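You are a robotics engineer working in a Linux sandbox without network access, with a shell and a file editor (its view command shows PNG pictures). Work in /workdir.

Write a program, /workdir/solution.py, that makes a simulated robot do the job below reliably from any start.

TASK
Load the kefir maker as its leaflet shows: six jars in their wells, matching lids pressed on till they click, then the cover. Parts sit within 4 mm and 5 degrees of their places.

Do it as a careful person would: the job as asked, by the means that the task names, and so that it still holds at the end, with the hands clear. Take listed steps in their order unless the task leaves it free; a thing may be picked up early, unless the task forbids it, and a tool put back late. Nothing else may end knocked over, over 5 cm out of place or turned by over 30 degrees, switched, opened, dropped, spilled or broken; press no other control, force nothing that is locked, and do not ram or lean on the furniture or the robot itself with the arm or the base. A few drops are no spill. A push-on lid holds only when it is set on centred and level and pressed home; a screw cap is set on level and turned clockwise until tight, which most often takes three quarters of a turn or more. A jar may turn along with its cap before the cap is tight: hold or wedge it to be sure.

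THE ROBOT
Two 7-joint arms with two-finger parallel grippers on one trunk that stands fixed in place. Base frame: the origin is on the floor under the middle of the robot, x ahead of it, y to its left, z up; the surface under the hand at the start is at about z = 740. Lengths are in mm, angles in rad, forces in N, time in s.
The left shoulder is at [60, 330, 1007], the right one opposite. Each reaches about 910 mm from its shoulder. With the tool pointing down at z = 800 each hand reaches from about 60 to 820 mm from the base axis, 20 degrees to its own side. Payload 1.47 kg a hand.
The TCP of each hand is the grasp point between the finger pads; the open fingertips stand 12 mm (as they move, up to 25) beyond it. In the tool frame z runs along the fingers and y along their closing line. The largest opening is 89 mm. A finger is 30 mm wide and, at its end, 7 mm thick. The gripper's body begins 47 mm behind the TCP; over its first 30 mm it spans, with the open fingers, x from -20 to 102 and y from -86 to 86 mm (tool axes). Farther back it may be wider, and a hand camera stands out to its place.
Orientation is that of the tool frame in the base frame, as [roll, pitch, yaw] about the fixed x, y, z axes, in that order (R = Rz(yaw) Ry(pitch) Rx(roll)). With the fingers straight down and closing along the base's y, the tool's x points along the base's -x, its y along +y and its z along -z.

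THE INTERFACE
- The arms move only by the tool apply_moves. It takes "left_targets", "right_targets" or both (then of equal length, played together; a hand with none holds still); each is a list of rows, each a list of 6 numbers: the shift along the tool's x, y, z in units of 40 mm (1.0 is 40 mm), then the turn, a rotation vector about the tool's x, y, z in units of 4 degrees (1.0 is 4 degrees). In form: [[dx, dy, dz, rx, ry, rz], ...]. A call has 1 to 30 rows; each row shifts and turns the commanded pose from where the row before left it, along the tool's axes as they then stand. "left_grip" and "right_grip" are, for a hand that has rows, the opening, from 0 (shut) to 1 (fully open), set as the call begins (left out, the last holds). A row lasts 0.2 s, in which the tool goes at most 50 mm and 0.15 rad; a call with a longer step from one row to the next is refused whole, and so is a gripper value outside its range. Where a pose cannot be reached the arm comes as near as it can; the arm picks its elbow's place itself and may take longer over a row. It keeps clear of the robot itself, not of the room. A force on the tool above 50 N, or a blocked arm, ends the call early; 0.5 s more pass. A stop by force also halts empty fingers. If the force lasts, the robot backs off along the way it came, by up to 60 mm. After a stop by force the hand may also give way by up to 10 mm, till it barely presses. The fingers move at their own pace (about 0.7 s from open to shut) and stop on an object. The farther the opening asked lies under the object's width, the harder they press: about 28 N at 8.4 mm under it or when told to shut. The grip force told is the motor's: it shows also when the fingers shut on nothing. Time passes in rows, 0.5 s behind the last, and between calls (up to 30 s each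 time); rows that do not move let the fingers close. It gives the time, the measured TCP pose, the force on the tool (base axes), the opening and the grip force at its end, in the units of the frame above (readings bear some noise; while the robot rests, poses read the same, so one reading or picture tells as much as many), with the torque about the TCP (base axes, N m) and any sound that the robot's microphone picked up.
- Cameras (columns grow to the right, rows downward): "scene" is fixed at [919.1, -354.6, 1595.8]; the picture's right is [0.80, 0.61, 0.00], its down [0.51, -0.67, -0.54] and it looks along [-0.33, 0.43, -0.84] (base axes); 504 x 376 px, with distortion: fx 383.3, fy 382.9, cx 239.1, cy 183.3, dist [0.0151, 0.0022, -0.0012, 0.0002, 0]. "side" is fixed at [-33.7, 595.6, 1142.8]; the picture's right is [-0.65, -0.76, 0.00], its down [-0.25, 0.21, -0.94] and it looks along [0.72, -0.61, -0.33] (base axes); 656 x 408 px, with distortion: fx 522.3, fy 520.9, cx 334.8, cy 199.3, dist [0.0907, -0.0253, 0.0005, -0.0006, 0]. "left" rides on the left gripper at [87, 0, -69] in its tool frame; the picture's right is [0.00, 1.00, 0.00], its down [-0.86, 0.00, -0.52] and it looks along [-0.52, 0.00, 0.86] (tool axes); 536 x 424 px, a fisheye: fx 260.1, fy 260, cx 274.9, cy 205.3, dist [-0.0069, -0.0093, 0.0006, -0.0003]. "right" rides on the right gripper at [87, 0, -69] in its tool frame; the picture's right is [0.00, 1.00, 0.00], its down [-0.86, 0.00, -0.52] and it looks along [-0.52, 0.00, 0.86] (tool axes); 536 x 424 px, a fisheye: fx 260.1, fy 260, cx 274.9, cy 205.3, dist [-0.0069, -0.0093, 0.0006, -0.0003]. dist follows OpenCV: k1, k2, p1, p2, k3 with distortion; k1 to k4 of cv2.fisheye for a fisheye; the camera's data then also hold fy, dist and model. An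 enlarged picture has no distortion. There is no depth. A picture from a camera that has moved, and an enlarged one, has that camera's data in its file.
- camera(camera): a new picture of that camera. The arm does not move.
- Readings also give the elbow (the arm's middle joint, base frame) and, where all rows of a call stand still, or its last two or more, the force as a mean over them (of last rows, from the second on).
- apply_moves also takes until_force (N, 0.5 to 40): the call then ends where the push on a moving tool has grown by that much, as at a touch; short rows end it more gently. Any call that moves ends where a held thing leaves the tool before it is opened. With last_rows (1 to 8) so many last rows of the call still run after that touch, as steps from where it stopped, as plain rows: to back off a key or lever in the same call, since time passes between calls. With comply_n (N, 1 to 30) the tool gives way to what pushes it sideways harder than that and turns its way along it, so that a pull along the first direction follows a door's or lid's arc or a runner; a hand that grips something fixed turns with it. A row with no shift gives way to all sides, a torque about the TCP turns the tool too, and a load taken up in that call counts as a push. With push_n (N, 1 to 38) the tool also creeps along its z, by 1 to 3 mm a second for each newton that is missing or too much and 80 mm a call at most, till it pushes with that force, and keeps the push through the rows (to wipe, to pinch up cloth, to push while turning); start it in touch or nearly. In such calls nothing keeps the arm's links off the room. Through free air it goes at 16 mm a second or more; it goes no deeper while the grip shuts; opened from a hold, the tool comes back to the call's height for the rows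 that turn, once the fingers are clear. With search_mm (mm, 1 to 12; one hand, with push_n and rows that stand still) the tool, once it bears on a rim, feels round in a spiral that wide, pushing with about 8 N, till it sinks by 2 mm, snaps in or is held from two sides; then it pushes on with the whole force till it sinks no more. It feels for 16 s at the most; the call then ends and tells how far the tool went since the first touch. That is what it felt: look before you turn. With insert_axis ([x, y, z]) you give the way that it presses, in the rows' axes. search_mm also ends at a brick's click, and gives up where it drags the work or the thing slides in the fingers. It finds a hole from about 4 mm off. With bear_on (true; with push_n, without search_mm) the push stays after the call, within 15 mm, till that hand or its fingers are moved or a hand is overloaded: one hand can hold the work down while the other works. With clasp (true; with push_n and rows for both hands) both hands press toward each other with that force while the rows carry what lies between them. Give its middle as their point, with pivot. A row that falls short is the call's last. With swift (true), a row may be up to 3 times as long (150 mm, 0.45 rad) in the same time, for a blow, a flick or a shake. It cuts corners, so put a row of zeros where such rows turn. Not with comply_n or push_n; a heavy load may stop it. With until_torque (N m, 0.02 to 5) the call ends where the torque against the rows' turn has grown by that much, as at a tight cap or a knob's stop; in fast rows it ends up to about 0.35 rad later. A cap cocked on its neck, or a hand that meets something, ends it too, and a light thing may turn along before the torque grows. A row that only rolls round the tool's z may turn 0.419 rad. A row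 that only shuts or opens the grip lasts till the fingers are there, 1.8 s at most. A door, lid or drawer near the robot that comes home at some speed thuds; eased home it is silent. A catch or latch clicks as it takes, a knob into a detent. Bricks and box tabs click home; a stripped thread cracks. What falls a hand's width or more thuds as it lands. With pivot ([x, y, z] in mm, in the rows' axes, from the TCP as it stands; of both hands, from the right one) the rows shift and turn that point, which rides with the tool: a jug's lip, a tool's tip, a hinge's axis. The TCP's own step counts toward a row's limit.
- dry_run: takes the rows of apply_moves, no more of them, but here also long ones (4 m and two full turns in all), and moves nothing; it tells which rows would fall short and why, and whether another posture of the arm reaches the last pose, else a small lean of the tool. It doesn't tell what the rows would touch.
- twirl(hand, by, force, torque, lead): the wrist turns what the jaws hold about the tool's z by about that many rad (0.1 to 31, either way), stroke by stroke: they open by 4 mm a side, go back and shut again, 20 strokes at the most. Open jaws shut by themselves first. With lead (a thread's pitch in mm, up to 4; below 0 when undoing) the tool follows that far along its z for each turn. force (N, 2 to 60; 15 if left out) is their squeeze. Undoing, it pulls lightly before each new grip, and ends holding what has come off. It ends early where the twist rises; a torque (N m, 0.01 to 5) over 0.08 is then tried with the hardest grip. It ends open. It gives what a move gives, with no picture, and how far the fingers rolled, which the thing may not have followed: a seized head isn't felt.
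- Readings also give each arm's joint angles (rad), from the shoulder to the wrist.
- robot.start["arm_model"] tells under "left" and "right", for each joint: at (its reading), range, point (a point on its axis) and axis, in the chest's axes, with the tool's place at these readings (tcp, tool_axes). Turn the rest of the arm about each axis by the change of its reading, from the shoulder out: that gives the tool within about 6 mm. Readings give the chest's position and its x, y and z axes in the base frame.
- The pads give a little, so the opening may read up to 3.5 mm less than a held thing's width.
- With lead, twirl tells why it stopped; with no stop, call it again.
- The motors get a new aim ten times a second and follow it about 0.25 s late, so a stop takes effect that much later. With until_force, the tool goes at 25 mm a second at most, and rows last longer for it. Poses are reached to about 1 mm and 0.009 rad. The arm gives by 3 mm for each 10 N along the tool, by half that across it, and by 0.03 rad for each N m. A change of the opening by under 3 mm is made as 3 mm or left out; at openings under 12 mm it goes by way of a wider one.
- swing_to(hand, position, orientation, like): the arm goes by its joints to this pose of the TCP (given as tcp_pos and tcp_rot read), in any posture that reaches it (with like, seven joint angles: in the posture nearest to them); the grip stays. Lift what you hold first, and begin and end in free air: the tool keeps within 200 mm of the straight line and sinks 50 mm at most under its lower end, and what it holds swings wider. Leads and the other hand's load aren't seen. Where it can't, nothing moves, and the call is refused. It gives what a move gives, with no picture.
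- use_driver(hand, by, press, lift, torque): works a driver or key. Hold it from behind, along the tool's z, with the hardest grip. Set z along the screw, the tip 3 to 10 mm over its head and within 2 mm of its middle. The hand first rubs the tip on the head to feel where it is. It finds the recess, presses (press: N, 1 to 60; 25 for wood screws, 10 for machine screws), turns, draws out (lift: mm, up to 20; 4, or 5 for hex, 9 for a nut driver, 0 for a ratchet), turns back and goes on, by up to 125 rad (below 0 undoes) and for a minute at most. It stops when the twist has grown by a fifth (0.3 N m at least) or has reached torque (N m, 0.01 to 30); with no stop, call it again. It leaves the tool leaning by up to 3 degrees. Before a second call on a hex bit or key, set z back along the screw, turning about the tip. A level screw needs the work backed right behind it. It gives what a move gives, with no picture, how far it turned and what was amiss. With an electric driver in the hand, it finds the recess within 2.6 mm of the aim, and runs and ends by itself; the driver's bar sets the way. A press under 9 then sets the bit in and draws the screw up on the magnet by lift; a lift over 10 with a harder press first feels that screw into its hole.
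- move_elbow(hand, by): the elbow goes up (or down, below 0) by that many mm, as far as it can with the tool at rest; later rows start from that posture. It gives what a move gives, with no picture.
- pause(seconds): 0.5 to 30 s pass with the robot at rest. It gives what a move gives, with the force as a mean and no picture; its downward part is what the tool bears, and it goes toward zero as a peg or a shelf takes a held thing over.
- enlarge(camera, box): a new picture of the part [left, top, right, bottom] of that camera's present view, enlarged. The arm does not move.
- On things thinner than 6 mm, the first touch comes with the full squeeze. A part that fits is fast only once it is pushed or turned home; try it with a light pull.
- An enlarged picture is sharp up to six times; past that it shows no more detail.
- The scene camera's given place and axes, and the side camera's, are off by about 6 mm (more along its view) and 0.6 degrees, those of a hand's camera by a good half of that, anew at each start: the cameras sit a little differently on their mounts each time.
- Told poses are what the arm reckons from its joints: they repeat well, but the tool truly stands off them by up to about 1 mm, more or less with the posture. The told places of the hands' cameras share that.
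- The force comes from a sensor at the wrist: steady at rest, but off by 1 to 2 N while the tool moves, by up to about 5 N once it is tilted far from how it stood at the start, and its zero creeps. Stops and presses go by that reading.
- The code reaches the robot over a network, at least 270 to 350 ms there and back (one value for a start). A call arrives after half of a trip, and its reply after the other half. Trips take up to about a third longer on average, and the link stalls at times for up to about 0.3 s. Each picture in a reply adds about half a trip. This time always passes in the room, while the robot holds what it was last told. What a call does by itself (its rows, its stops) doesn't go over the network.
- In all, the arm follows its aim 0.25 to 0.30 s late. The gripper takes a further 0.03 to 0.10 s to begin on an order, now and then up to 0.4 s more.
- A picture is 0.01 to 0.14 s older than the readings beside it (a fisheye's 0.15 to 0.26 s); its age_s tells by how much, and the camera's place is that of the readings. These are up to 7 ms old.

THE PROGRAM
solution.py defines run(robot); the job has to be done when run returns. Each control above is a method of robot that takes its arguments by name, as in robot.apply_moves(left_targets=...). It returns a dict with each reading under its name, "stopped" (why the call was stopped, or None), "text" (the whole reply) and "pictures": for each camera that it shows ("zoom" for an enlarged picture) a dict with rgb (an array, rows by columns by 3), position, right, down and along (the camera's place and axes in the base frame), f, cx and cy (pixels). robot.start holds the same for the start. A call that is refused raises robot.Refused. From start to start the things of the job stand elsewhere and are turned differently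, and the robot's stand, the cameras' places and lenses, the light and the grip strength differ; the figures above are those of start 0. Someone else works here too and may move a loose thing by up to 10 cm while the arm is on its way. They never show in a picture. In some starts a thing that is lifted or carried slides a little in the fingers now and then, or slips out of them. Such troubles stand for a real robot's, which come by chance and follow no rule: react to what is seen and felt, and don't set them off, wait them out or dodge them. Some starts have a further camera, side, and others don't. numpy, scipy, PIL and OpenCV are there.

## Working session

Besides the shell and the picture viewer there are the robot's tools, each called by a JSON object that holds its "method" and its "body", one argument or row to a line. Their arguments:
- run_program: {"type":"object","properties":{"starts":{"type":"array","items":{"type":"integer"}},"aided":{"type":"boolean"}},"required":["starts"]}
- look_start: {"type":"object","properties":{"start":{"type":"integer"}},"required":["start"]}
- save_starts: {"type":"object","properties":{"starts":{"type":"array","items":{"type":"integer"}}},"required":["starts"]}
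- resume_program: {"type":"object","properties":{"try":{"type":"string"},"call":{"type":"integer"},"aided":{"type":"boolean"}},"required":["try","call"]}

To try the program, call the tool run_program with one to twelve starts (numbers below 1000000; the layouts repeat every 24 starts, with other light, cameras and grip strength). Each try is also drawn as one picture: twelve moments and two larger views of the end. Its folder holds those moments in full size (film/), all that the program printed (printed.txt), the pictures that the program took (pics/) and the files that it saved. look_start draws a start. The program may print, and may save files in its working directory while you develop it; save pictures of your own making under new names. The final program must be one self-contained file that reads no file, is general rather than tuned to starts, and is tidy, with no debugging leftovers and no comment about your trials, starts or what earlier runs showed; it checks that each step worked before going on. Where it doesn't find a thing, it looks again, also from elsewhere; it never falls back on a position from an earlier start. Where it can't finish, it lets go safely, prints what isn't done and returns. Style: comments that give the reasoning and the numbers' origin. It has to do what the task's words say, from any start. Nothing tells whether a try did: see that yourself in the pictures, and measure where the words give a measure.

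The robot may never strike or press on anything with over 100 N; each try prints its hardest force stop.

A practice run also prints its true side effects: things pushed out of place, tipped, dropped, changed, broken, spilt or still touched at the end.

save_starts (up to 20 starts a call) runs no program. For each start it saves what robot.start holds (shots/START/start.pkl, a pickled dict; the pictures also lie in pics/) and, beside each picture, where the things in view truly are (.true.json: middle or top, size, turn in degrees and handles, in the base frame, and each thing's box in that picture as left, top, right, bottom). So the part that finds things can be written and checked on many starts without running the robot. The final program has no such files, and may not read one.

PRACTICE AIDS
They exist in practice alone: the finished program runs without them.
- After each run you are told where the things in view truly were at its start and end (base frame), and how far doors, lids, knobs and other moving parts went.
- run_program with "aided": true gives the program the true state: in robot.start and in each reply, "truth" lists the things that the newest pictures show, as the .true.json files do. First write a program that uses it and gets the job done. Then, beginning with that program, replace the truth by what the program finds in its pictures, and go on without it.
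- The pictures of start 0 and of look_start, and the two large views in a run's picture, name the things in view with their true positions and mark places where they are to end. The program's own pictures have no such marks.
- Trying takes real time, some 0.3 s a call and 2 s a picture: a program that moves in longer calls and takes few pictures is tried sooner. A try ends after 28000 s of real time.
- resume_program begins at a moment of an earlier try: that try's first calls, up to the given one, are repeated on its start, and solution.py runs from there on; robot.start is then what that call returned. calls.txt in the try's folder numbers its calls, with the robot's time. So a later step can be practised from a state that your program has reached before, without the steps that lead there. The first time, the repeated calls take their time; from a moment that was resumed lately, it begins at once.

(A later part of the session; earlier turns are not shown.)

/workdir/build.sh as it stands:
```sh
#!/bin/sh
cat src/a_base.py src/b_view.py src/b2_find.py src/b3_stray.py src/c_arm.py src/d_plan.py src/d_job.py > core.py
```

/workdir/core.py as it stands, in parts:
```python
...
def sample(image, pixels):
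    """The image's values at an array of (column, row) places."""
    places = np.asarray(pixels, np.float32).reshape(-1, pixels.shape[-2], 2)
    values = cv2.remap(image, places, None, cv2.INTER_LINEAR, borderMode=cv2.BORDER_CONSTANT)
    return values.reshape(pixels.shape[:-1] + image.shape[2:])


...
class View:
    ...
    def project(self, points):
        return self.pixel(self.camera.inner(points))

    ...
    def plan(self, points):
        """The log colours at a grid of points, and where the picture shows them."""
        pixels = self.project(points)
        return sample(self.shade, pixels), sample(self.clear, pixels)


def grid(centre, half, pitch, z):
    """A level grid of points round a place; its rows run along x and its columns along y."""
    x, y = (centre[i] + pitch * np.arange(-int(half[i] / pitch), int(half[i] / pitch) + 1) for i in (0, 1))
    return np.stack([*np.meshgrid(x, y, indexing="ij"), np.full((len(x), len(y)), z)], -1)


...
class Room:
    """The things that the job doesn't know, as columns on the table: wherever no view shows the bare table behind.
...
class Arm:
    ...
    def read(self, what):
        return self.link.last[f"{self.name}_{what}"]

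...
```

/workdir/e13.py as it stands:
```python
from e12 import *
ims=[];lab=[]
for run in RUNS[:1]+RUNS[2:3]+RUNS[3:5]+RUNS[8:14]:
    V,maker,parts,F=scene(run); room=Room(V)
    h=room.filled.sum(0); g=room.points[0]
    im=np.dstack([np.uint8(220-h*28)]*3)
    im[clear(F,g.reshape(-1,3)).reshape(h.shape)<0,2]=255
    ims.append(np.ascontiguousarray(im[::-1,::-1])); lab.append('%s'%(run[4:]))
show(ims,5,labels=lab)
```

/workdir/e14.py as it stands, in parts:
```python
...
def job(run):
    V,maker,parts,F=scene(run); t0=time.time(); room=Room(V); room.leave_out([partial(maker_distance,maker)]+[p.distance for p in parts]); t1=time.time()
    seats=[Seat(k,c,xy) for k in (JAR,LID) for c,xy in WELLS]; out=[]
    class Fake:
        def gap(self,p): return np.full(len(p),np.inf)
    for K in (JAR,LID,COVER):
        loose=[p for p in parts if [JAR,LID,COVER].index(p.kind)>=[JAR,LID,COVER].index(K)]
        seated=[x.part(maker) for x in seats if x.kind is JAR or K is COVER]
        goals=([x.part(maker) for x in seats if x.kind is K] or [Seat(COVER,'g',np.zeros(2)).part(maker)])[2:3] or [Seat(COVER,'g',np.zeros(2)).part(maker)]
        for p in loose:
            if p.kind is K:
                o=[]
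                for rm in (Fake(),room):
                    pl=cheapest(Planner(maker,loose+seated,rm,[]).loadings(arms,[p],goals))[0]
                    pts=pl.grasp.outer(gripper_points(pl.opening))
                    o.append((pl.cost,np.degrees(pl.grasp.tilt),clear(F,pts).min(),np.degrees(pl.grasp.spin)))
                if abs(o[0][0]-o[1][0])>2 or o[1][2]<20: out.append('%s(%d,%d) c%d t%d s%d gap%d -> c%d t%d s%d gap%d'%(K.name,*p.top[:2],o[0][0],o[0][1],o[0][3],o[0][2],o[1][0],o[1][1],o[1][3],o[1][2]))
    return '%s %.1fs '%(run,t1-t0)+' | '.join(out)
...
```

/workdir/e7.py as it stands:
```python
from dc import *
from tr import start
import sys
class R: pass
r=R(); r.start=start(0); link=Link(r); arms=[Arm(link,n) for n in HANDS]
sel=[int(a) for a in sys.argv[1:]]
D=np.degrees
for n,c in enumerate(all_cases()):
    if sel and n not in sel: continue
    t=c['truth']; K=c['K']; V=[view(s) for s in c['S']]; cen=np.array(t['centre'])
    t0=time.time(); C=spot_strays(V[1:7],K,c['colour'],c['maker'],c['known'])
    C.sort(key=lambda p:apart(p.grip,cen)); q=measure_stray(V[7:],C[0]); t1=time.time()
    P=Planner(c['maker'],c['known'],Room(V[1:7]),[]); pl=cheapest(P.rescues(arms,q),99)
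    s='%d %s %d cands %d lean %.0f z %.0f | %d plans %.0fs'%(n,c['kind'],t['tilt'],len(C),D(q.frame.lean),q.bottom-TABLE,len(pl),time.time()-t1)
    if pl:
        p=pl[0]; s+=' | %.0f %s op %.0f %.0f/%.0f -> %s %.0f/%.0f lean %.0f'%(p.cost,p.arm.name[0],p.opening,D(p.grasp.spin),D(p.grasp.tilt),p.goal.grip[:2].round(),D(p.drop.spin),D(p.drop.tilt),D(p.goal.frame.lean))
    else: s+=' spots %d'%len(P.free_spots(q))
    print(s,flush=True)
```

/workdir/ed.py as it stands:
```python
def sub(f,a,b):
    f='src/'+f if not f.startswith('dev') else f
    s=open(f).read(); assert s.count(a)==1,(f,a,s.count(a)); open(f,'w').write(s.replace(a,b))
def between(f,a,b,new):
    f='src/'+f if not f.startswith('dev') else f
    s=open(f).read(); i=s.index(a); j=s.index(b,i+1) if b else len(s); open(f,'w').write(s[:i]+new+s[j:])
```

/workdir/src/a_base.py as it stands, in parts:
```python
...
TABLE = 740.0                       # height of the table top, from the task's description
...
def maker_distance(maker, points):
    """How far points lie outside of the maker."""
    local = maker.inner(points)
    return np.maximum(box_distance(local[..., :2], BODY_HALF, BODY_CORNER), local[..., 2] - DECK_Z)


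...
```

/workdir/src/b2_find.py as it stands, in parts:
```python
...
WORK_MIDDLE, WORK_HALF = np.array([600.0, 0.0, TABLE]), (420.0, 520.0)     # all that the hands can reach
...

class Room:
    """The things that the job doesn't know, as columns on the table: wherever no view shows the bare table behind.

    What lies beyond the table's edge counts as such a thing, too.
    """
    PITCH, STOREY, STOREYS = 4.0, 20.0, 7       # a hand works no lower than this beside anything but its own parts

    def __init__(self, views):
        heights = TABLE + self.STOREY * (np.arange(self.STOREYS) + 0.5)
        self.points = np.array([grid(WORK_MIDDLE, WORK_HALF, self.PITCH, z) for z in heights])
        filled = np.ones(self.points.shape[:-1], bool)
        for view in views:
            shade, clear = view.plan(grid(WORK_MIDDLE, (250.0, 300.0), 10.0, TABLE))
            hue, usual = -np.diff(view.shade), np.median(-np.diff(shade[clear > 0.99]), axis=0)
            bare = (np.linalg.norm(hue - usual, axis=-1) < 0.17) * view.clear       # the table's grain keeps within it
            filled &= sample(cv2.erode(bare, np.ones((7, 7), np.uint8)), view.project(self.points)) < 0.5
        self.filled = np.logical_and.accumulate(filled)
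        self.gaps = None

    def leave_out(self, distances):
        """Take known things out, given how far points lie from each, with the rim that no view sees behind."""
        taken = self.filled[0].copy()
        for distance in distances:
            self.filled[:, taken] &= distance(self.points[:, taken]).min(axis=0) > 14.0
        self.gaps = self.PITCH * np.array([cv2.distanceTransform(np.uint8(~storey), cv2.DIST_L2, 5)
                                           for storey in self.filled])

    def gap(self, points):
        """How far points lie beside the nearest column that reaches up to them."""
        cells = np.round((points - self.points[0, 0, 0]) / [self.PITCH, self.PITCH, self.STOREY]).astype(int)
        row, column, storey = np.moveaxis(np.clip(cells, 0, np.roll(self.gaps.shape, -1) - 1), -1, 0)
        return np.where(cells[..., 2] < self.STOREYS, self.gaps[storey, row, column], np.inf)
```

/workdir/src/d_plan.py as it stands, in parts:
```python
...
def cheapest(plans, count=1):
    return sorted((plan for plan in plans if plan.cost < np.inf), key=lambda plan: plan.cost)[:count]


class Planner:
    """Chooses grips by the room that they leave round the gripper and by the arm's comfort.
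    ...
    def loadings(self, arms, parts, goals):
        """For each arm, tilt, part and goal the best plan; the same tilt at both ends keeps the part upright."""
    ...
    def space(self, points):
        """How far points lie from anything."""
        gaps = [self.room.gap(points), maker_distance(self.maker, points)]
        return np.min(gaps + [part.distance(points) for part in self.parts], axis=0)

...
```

View /workdir/v/a.png

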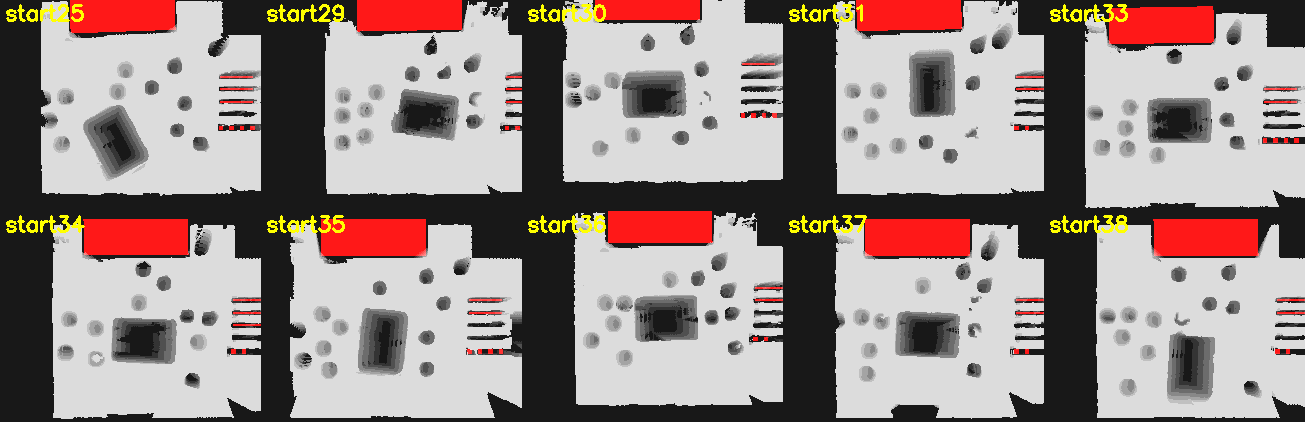

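```bash
cd /workdir; python3 - <<'E'
s=open('src/b2_find.py').read()
i=s.index('class Room:')
s=s[:i]+'''class Room:
    """The things that the job doesn't know, as columns on the table: wherever no view shows the bare table behind."""
    PITCH, STOREY, STOREYS = 4.0, 20.0, 7       # a hand works no lower than this beside anything but its own parts

    def __init__(self, views):
        heights = TABLE + self.STOREY * (np.arange(self.STOREYS) + 0.5)
        self.points = np.array([grid(WORK_MIDDLE, WORK_HALF, self.PITCH, z) for z in heights])
        filled = np.ones(self.points.shape[:-1], bool)
        for view in views:
            shade, clear = view.plan(grid(WORK_MIDDLE, (250.0, 300.0), 10.0, TABLE))
            hue, usual = -np.diff(view.shade), np.median(-np.diff(shade[clear > 0.99]), axis=0)
            bare = (np.linalg.norm(hue - usual, axis=-1) < 0.17) * view.clear       # the table's grain keeps within it
            filled &= sample(cv2.erode(bare, np.ones((7, 7), np.uint8)), view.project(self.points)) < 0.5
        # The table top is convex; what is not bare beyond its edge is the floor.
        top = np.uint8(~filled[0])
        cv2.fillConvexPoly(top, cv2.convexHull(cv2.findNonZero(top)), 1)
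        self.inland = self.distances(np.pad(top, 1))[1:-1, 1:-1]
        self.filled = np.logical_and.accumulate(filled) & (self.inland > 20.0)
        self.gaps = None

    def distances(self, free):
        return self.PITCH * cv2.distanceTransform(np.uint8(free), cv2.DIST_L2, 5)

    def leave_out(self, distances):
        """Take known things out, given how far points lie from each, with the rim that no view sees behind."""
        taken = self.filled[0].copy()
        for distance in distances:
            self.filled[:, taken] &= distance(self.points[:, taken]).min(axis=0) > 14.0
        self.gaps = np.array([self.distances(~storey) for storey in self.filled])

    def cells(self, points):
        cells = np.round((points - self.points[0, 0, 0]) / [self.PITCH, self.PITCH, self.STOREY]).astype(int)
        return np.moveaxis(np.clip(cells, 0, np.roll(self.filled.shape, -1) - 1), -1, 0)

    def gap(self, points):
        """How far points lie beside the nearest column that reaches up to them."""
        row, column, storey = self.cells(points)
        return np.where(points[..., 2] < TABLE + self.STOREYS * self.STOREY, self.gaps[storey, row, column], np.inf)

    def margin(self, points):
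        """How far points lie within the table's edge."""
        row, column, _ = self.cells(points)
        return self.inland[row, column]
'''
open('src/b2_find.py','w').write(s)
from ed import sub
sub('src/d_plan.py','gaps = [self.room.gap(points), maker_distance(self.maker, points)]','gaps = [self.room.gap(points), self.room.margin(points), maker_distance(self.maker, points)]')
sub('e14.py',"pl=cheapest(Planner(maker,loose+seated,rm,[]).loadings(arms,[p],goals))[0]","pl=cheapest(Planner(maker,loose+seated,rm,[]).loadings(arms,[p],goals))\n                    if not pl: break\n                    pl=pl[0]")
sub('e14.py',"if abs(o[0][0]-o[1][0])>2 or","if len(o)<2: continue\n                if abs(o[0][0]-o[1][0])>2 or")
sub('e14.py','Pool(4)','Pool(2)')
E
sh build.sh; python3 e13.py; time python3 e14.py
```

```text
024_start25 0.4s jar(826,-342) c40 t20 s0 gap54 -> c46 t29 s-22 gap37
024_start27 0.4s jar(741,-281) c12 t0 s45 gap16 -> c12 t0 s45 gap16
024_start29 0.5s jar(829,-155) c49 t29 s14 gap8 -> c49 t29 s7 gap9Traceback (most recent call last):
  File "<stdin>", line 49, in <module>
  File "/workdir/ed.py", line 3, in sub
    s=open(f).read(); assert s.count(a)==1,(f,a,s.count(a)); open(f,'w').write(s.replace(a,b))
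      ~~~~^^^
FileNotFoundError: [Errno 2] No such file or directory: 'src/src/d_plan.py'
multiprocessing.pool.RemoteTraceback: 
"""
Traceback (most recent call last):
  File "/workdir/e14.py", line 16, in job
    pl=cheapest(Planner(maker,loose+seated,rm,[]).loadings(arms,[p],goals))[0]
       ~~~~~~~~~~~~~~~~~~~~~~~~~~~~~~~~~~~~~~~~~~~~~~~~~~~~~~~~~~~~~~~~~~~~^^^
IndexError: list index out of range
"""

The above exception was the direct cause of the following exception:

Traceback (most recent call last):
  File "/workdir/e14.py", line 24, in <module>
    for s in P.imap(job,RUNS): print(s,flush=True)
             ~~~~~~^^^^^^^^^^
IndexError: list index out of range

real	0m23.471s
user	0m45.473s
sys	0m0.966s
```

View /workdir/v/a.png

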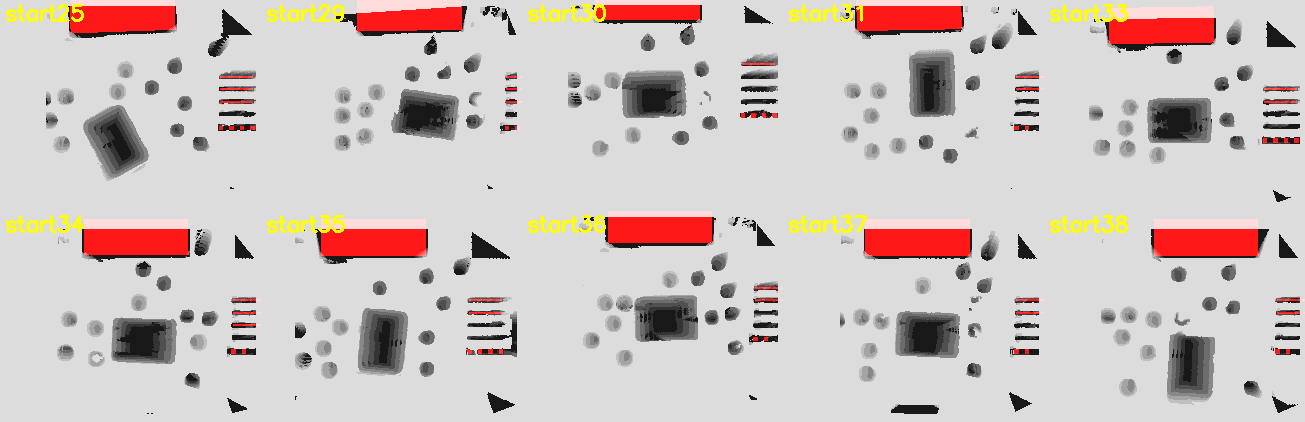

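```bash
cd /workdir; python3 - <<'E'
from ed import sub
sub('d_plan.py','gaps = [self.room.gap(points), maker_distance(self.maker, points)]','gaps = [self.room.gap(points), self.room.margin(points), maker_distance(self.maker, points)]')
sub('../e14.py',"pl=cheapest(Planner(maker,loose+seated,rm,[]).loadings(arms,[p],goals))[0]","pl=cheapest(Planner(maker,loose+seated,rm,[]).loadings(arms,[p],goals))\n                    if not pl: break\n                    pl=pl[0]")
sub('../e14.py',"if abs(o[0][0]-o[1][0])>2 or","if len(o)<2: continue\n                if abs(o[0][0]-o[1][0])>2 or")
sub('../e14.py','Pool(4)','Pool(2)')
sub('../e7.py',"P=Planner(c['maker'],c['known'],Room(V[1:7]),[])","rm=Room(V[1:7]); rm.leave_out([partial(maker_distance,c['maker']),q.distance]+[k.distance for k in c['known']]); P=Planner(c['maker'],c['known'],rm,[])")
E
sh build.sh; time python3 e14.py; time python3 e7.py
```

```text
024_start25 0.2s jar(826,-342) c40 t20 s0 gap54 -> c46 t29 s-22 gap37
024_start27 0.2s jar(741,-281) c12 t0 s45 gap16 -> c12 t0 s45 gap16
024_start29 0.1s jar(829,-155) c49 t29 s14 gap8 -> c49 t29 s7 gap9
024_start30 0.2s 
024_start31 0.2s jar(836,-255) c37 t20 s7 gap36 -> c40 t20 s-7 gap51 | jar(858,-343) c48 t29 s0 gap71 -> c54 t29 s-22 gap69
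024_start32 0.2s jar(796,-151) c39 t20 s14 gap-23 -> c47 t29 s22 gap-7 | jar(760,-55) c38 t20 s22 gap11 -> c38 t20 s22 gap11 | cover(740,205) c6 t10 s-29 gap19 -> c6 t10 s-29 gap19
025_start25 0.2s jar(826,-342) c40 t20 s0 gap54 -> c47 t29 s-29 gap31
025_start29 0.2s jar(829,-155) c49 t29 s14 gap8 -> c49 t29 s7 gap9
025_start33 0.2s jar(875,-237) c57 t29 s7 gap6 -> c59 t46 s7 gap19 | jar(796,0) c53 t29 s-29 gap-6 -> c56 t29 s-7 gap-9
025_start34 0.2s jar(789,-52) c44 t20 s22 gap-21 -> c48 t29 s7 gap-6 | jar(878,-282) c53 t38 s7 gap-6 -> c126 t46 s37 gap8 | cover(740,155) c7 t10 s-14 gap13 -> c7 t10 s-14 gap13
025_start35 0.2s jar(759,-140) c26 t10 s22 gap-5 -> c29 t10 s-14 gap10 | cover(738,278) c12 t10 s0 gap14 -> c12 t10 s0 gap14
025_start36 0.2s jar(814,-265) c39 t20 s7 gap4 -> c39 t20 s7 gap4 | jar(474,-331) c7 t0 s45 gap14 -> c9 t0 s-14 gap25
025_start37 0.2s jar(777,-198) c30 t10 s14 gap-25 -> c46 t29 s14 gap3 | jar(857,-298) c49 t29 s7 gap8 -> c61 t46 s0 gap12 | cover(740,155) c7 t10 s-14 gap11 -> c7 t10 s-14 gap11
025_start38 0.2s jar(774,-216) c26 t10 s0 gap-21 -> c40 t20 s-29 gap-5
0 jar 90 cands 2 lean 91 z 0 | 24 plans 2s | 76 r op 68 -68/-10 -> [380.   0.] -53/70 lean 11
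1 jar 0 cands 1 lean 2 z 56 | 24 plans 2s | 7 l op 68 -45/0 -> [380. -70.] -53/0 lean 2
2 jar 90 cands 2 lean 92 z 0 | 24 plans 2s | 252 r op 89 -15/50 -> [ 550. -300.] -30/10 lean 94
3 jar 0 cands 1 lean 1 z 56 | 24 plans 2s | 4 r op 68 22/0 -> [ 560. -230.] 15/0 lean 1
4 jar 90 cands 2 lean 90 z 0 | 24 plans 2s | 146 r op 89 45/20 -> [ 550. -300.] 38/10 lean 89
5 jar 0 cands 2 lean 2 z 55 | 24 plans 2s | 10 r op 68 15/0 -> [ 490. -340.] 15/0 lean 2
6 jar 90 cands 1 lean 91 z 0 | 24 plans 2s | 136 r op 68 0/10 -> [ 740. -270.] -7/10 lean 91
7 jar 0 cands 2 lean 1 z 56 | 24 plans 2s | 5 l op 68 -45/0 -> [ 380. -140.] -53/0 lean 1
8 jar 0 cands 1 lean 1 z 56 | 24 plans 2s | 5 r op 68 15/0 -> [ 490. -340.] 15/0 lean 1
9 jar 0 cands 3 lean 1 z 56 | 24 plans 2s | 8 r op 68 22/0 -> [ 710. -340.] 15/0 lean 1
10 jar 90 cands 1 lean 89 z 0 | 24 plans 2s | 134 r op 89 90/0 -> [ 530. -200.] 82/0 lean 90
11 jar 90 cands 3 lean 92 z 0 | 24 plans 2s | 139 r op 89 60/0 -> [710. -70.] 60/10 lean 90
12 jar 0 cands 3 lean 2 z 55 | 24 plans 2s | 6 l op 68 -38/0 -> [380. -40.] -53/0 lean 2
13 jar 0 cands 2 lean 2 z 20 | 24 plans 2s | 8 r op 68 30/0 -> [ 580. -260.] 15/0 lean 2
14 jar 90 cands 3 lean 90 z 0 | 24 plans 2s | 31 l op 68 -30/-40 -> [ 380. -280.] -53/50 lean 3
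15 lid 180 cands 3 lean 180 z 0 | 24 plans 3s | 173 l op 70 -60/60 -> [ 490. -170.] -142/-30 lean 90
16 lid 135 cands 5 lean 137 z 56 | 24 plans 2s | 151 l op 89 -15/0 -> [ 490. -170.] -30/0 lean 90
17 lid 132 cands 3 lean 133 z 57 | 24 plans 2s | 156 r op 88 75/0 -> [ 490. -170.] 60/0 lean 90
18 lid 180 cands 4 lean 180 z 0 | 24 plans 3s | 166 r op 70 22/60 -> [ 490. -170.] 15/-30 lean 90
19 lid 51 cands 2 lean 49 z 55 | 24 plans 2s | 157 r op 86 38/0 -> [ 560. -210.] 38/0 lean 90
20 lid 180 cands 5 lean 180 z 0 | 16 plans 2s | 206 r op 70 -22/60 -> [ 560. -220.] -7/-30 lean 90
21 lid 180 cands 1 lean 180 z 0 | 24 plans 2s | 169 r op 70 -98/-30 -> [ 710. -280.] 15/60 lean 90
22 cover 3 cands 6 lean 3 z 46 | 24 plans 2s | 10 l op 44 -7/0 -> [490. 170.] -7/0 lean 3
23 cover 17 cands 6 lean 16 z 0 | 22 plans 1s | 29 l op 44 0/30 -> [460. 190.] -7/40 lean 6
24 cover 35 cands 6 lean 34 z 0 | 24 plans 1s | 24 r op 44 22/20 -> [700. 190.] 38/50 lean 4
25 cover 21 cands 6 lean 20 z 0 | 24 plans 2s | 13 l op 44 53/0 -> [700. 130.] 60/20 lean 0
real	1m9.259s
user	2m13.932s
sys	0m1.041s

real	3m3.998s
user	3m5.150s
sys	0m3.146s
```

```bash
cd /workdir; rm -rf src_v4; cp -r src src_v4; sh build.sh; cat core.py dev_wrap.py > solution.py
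```

```text
(no output)
```

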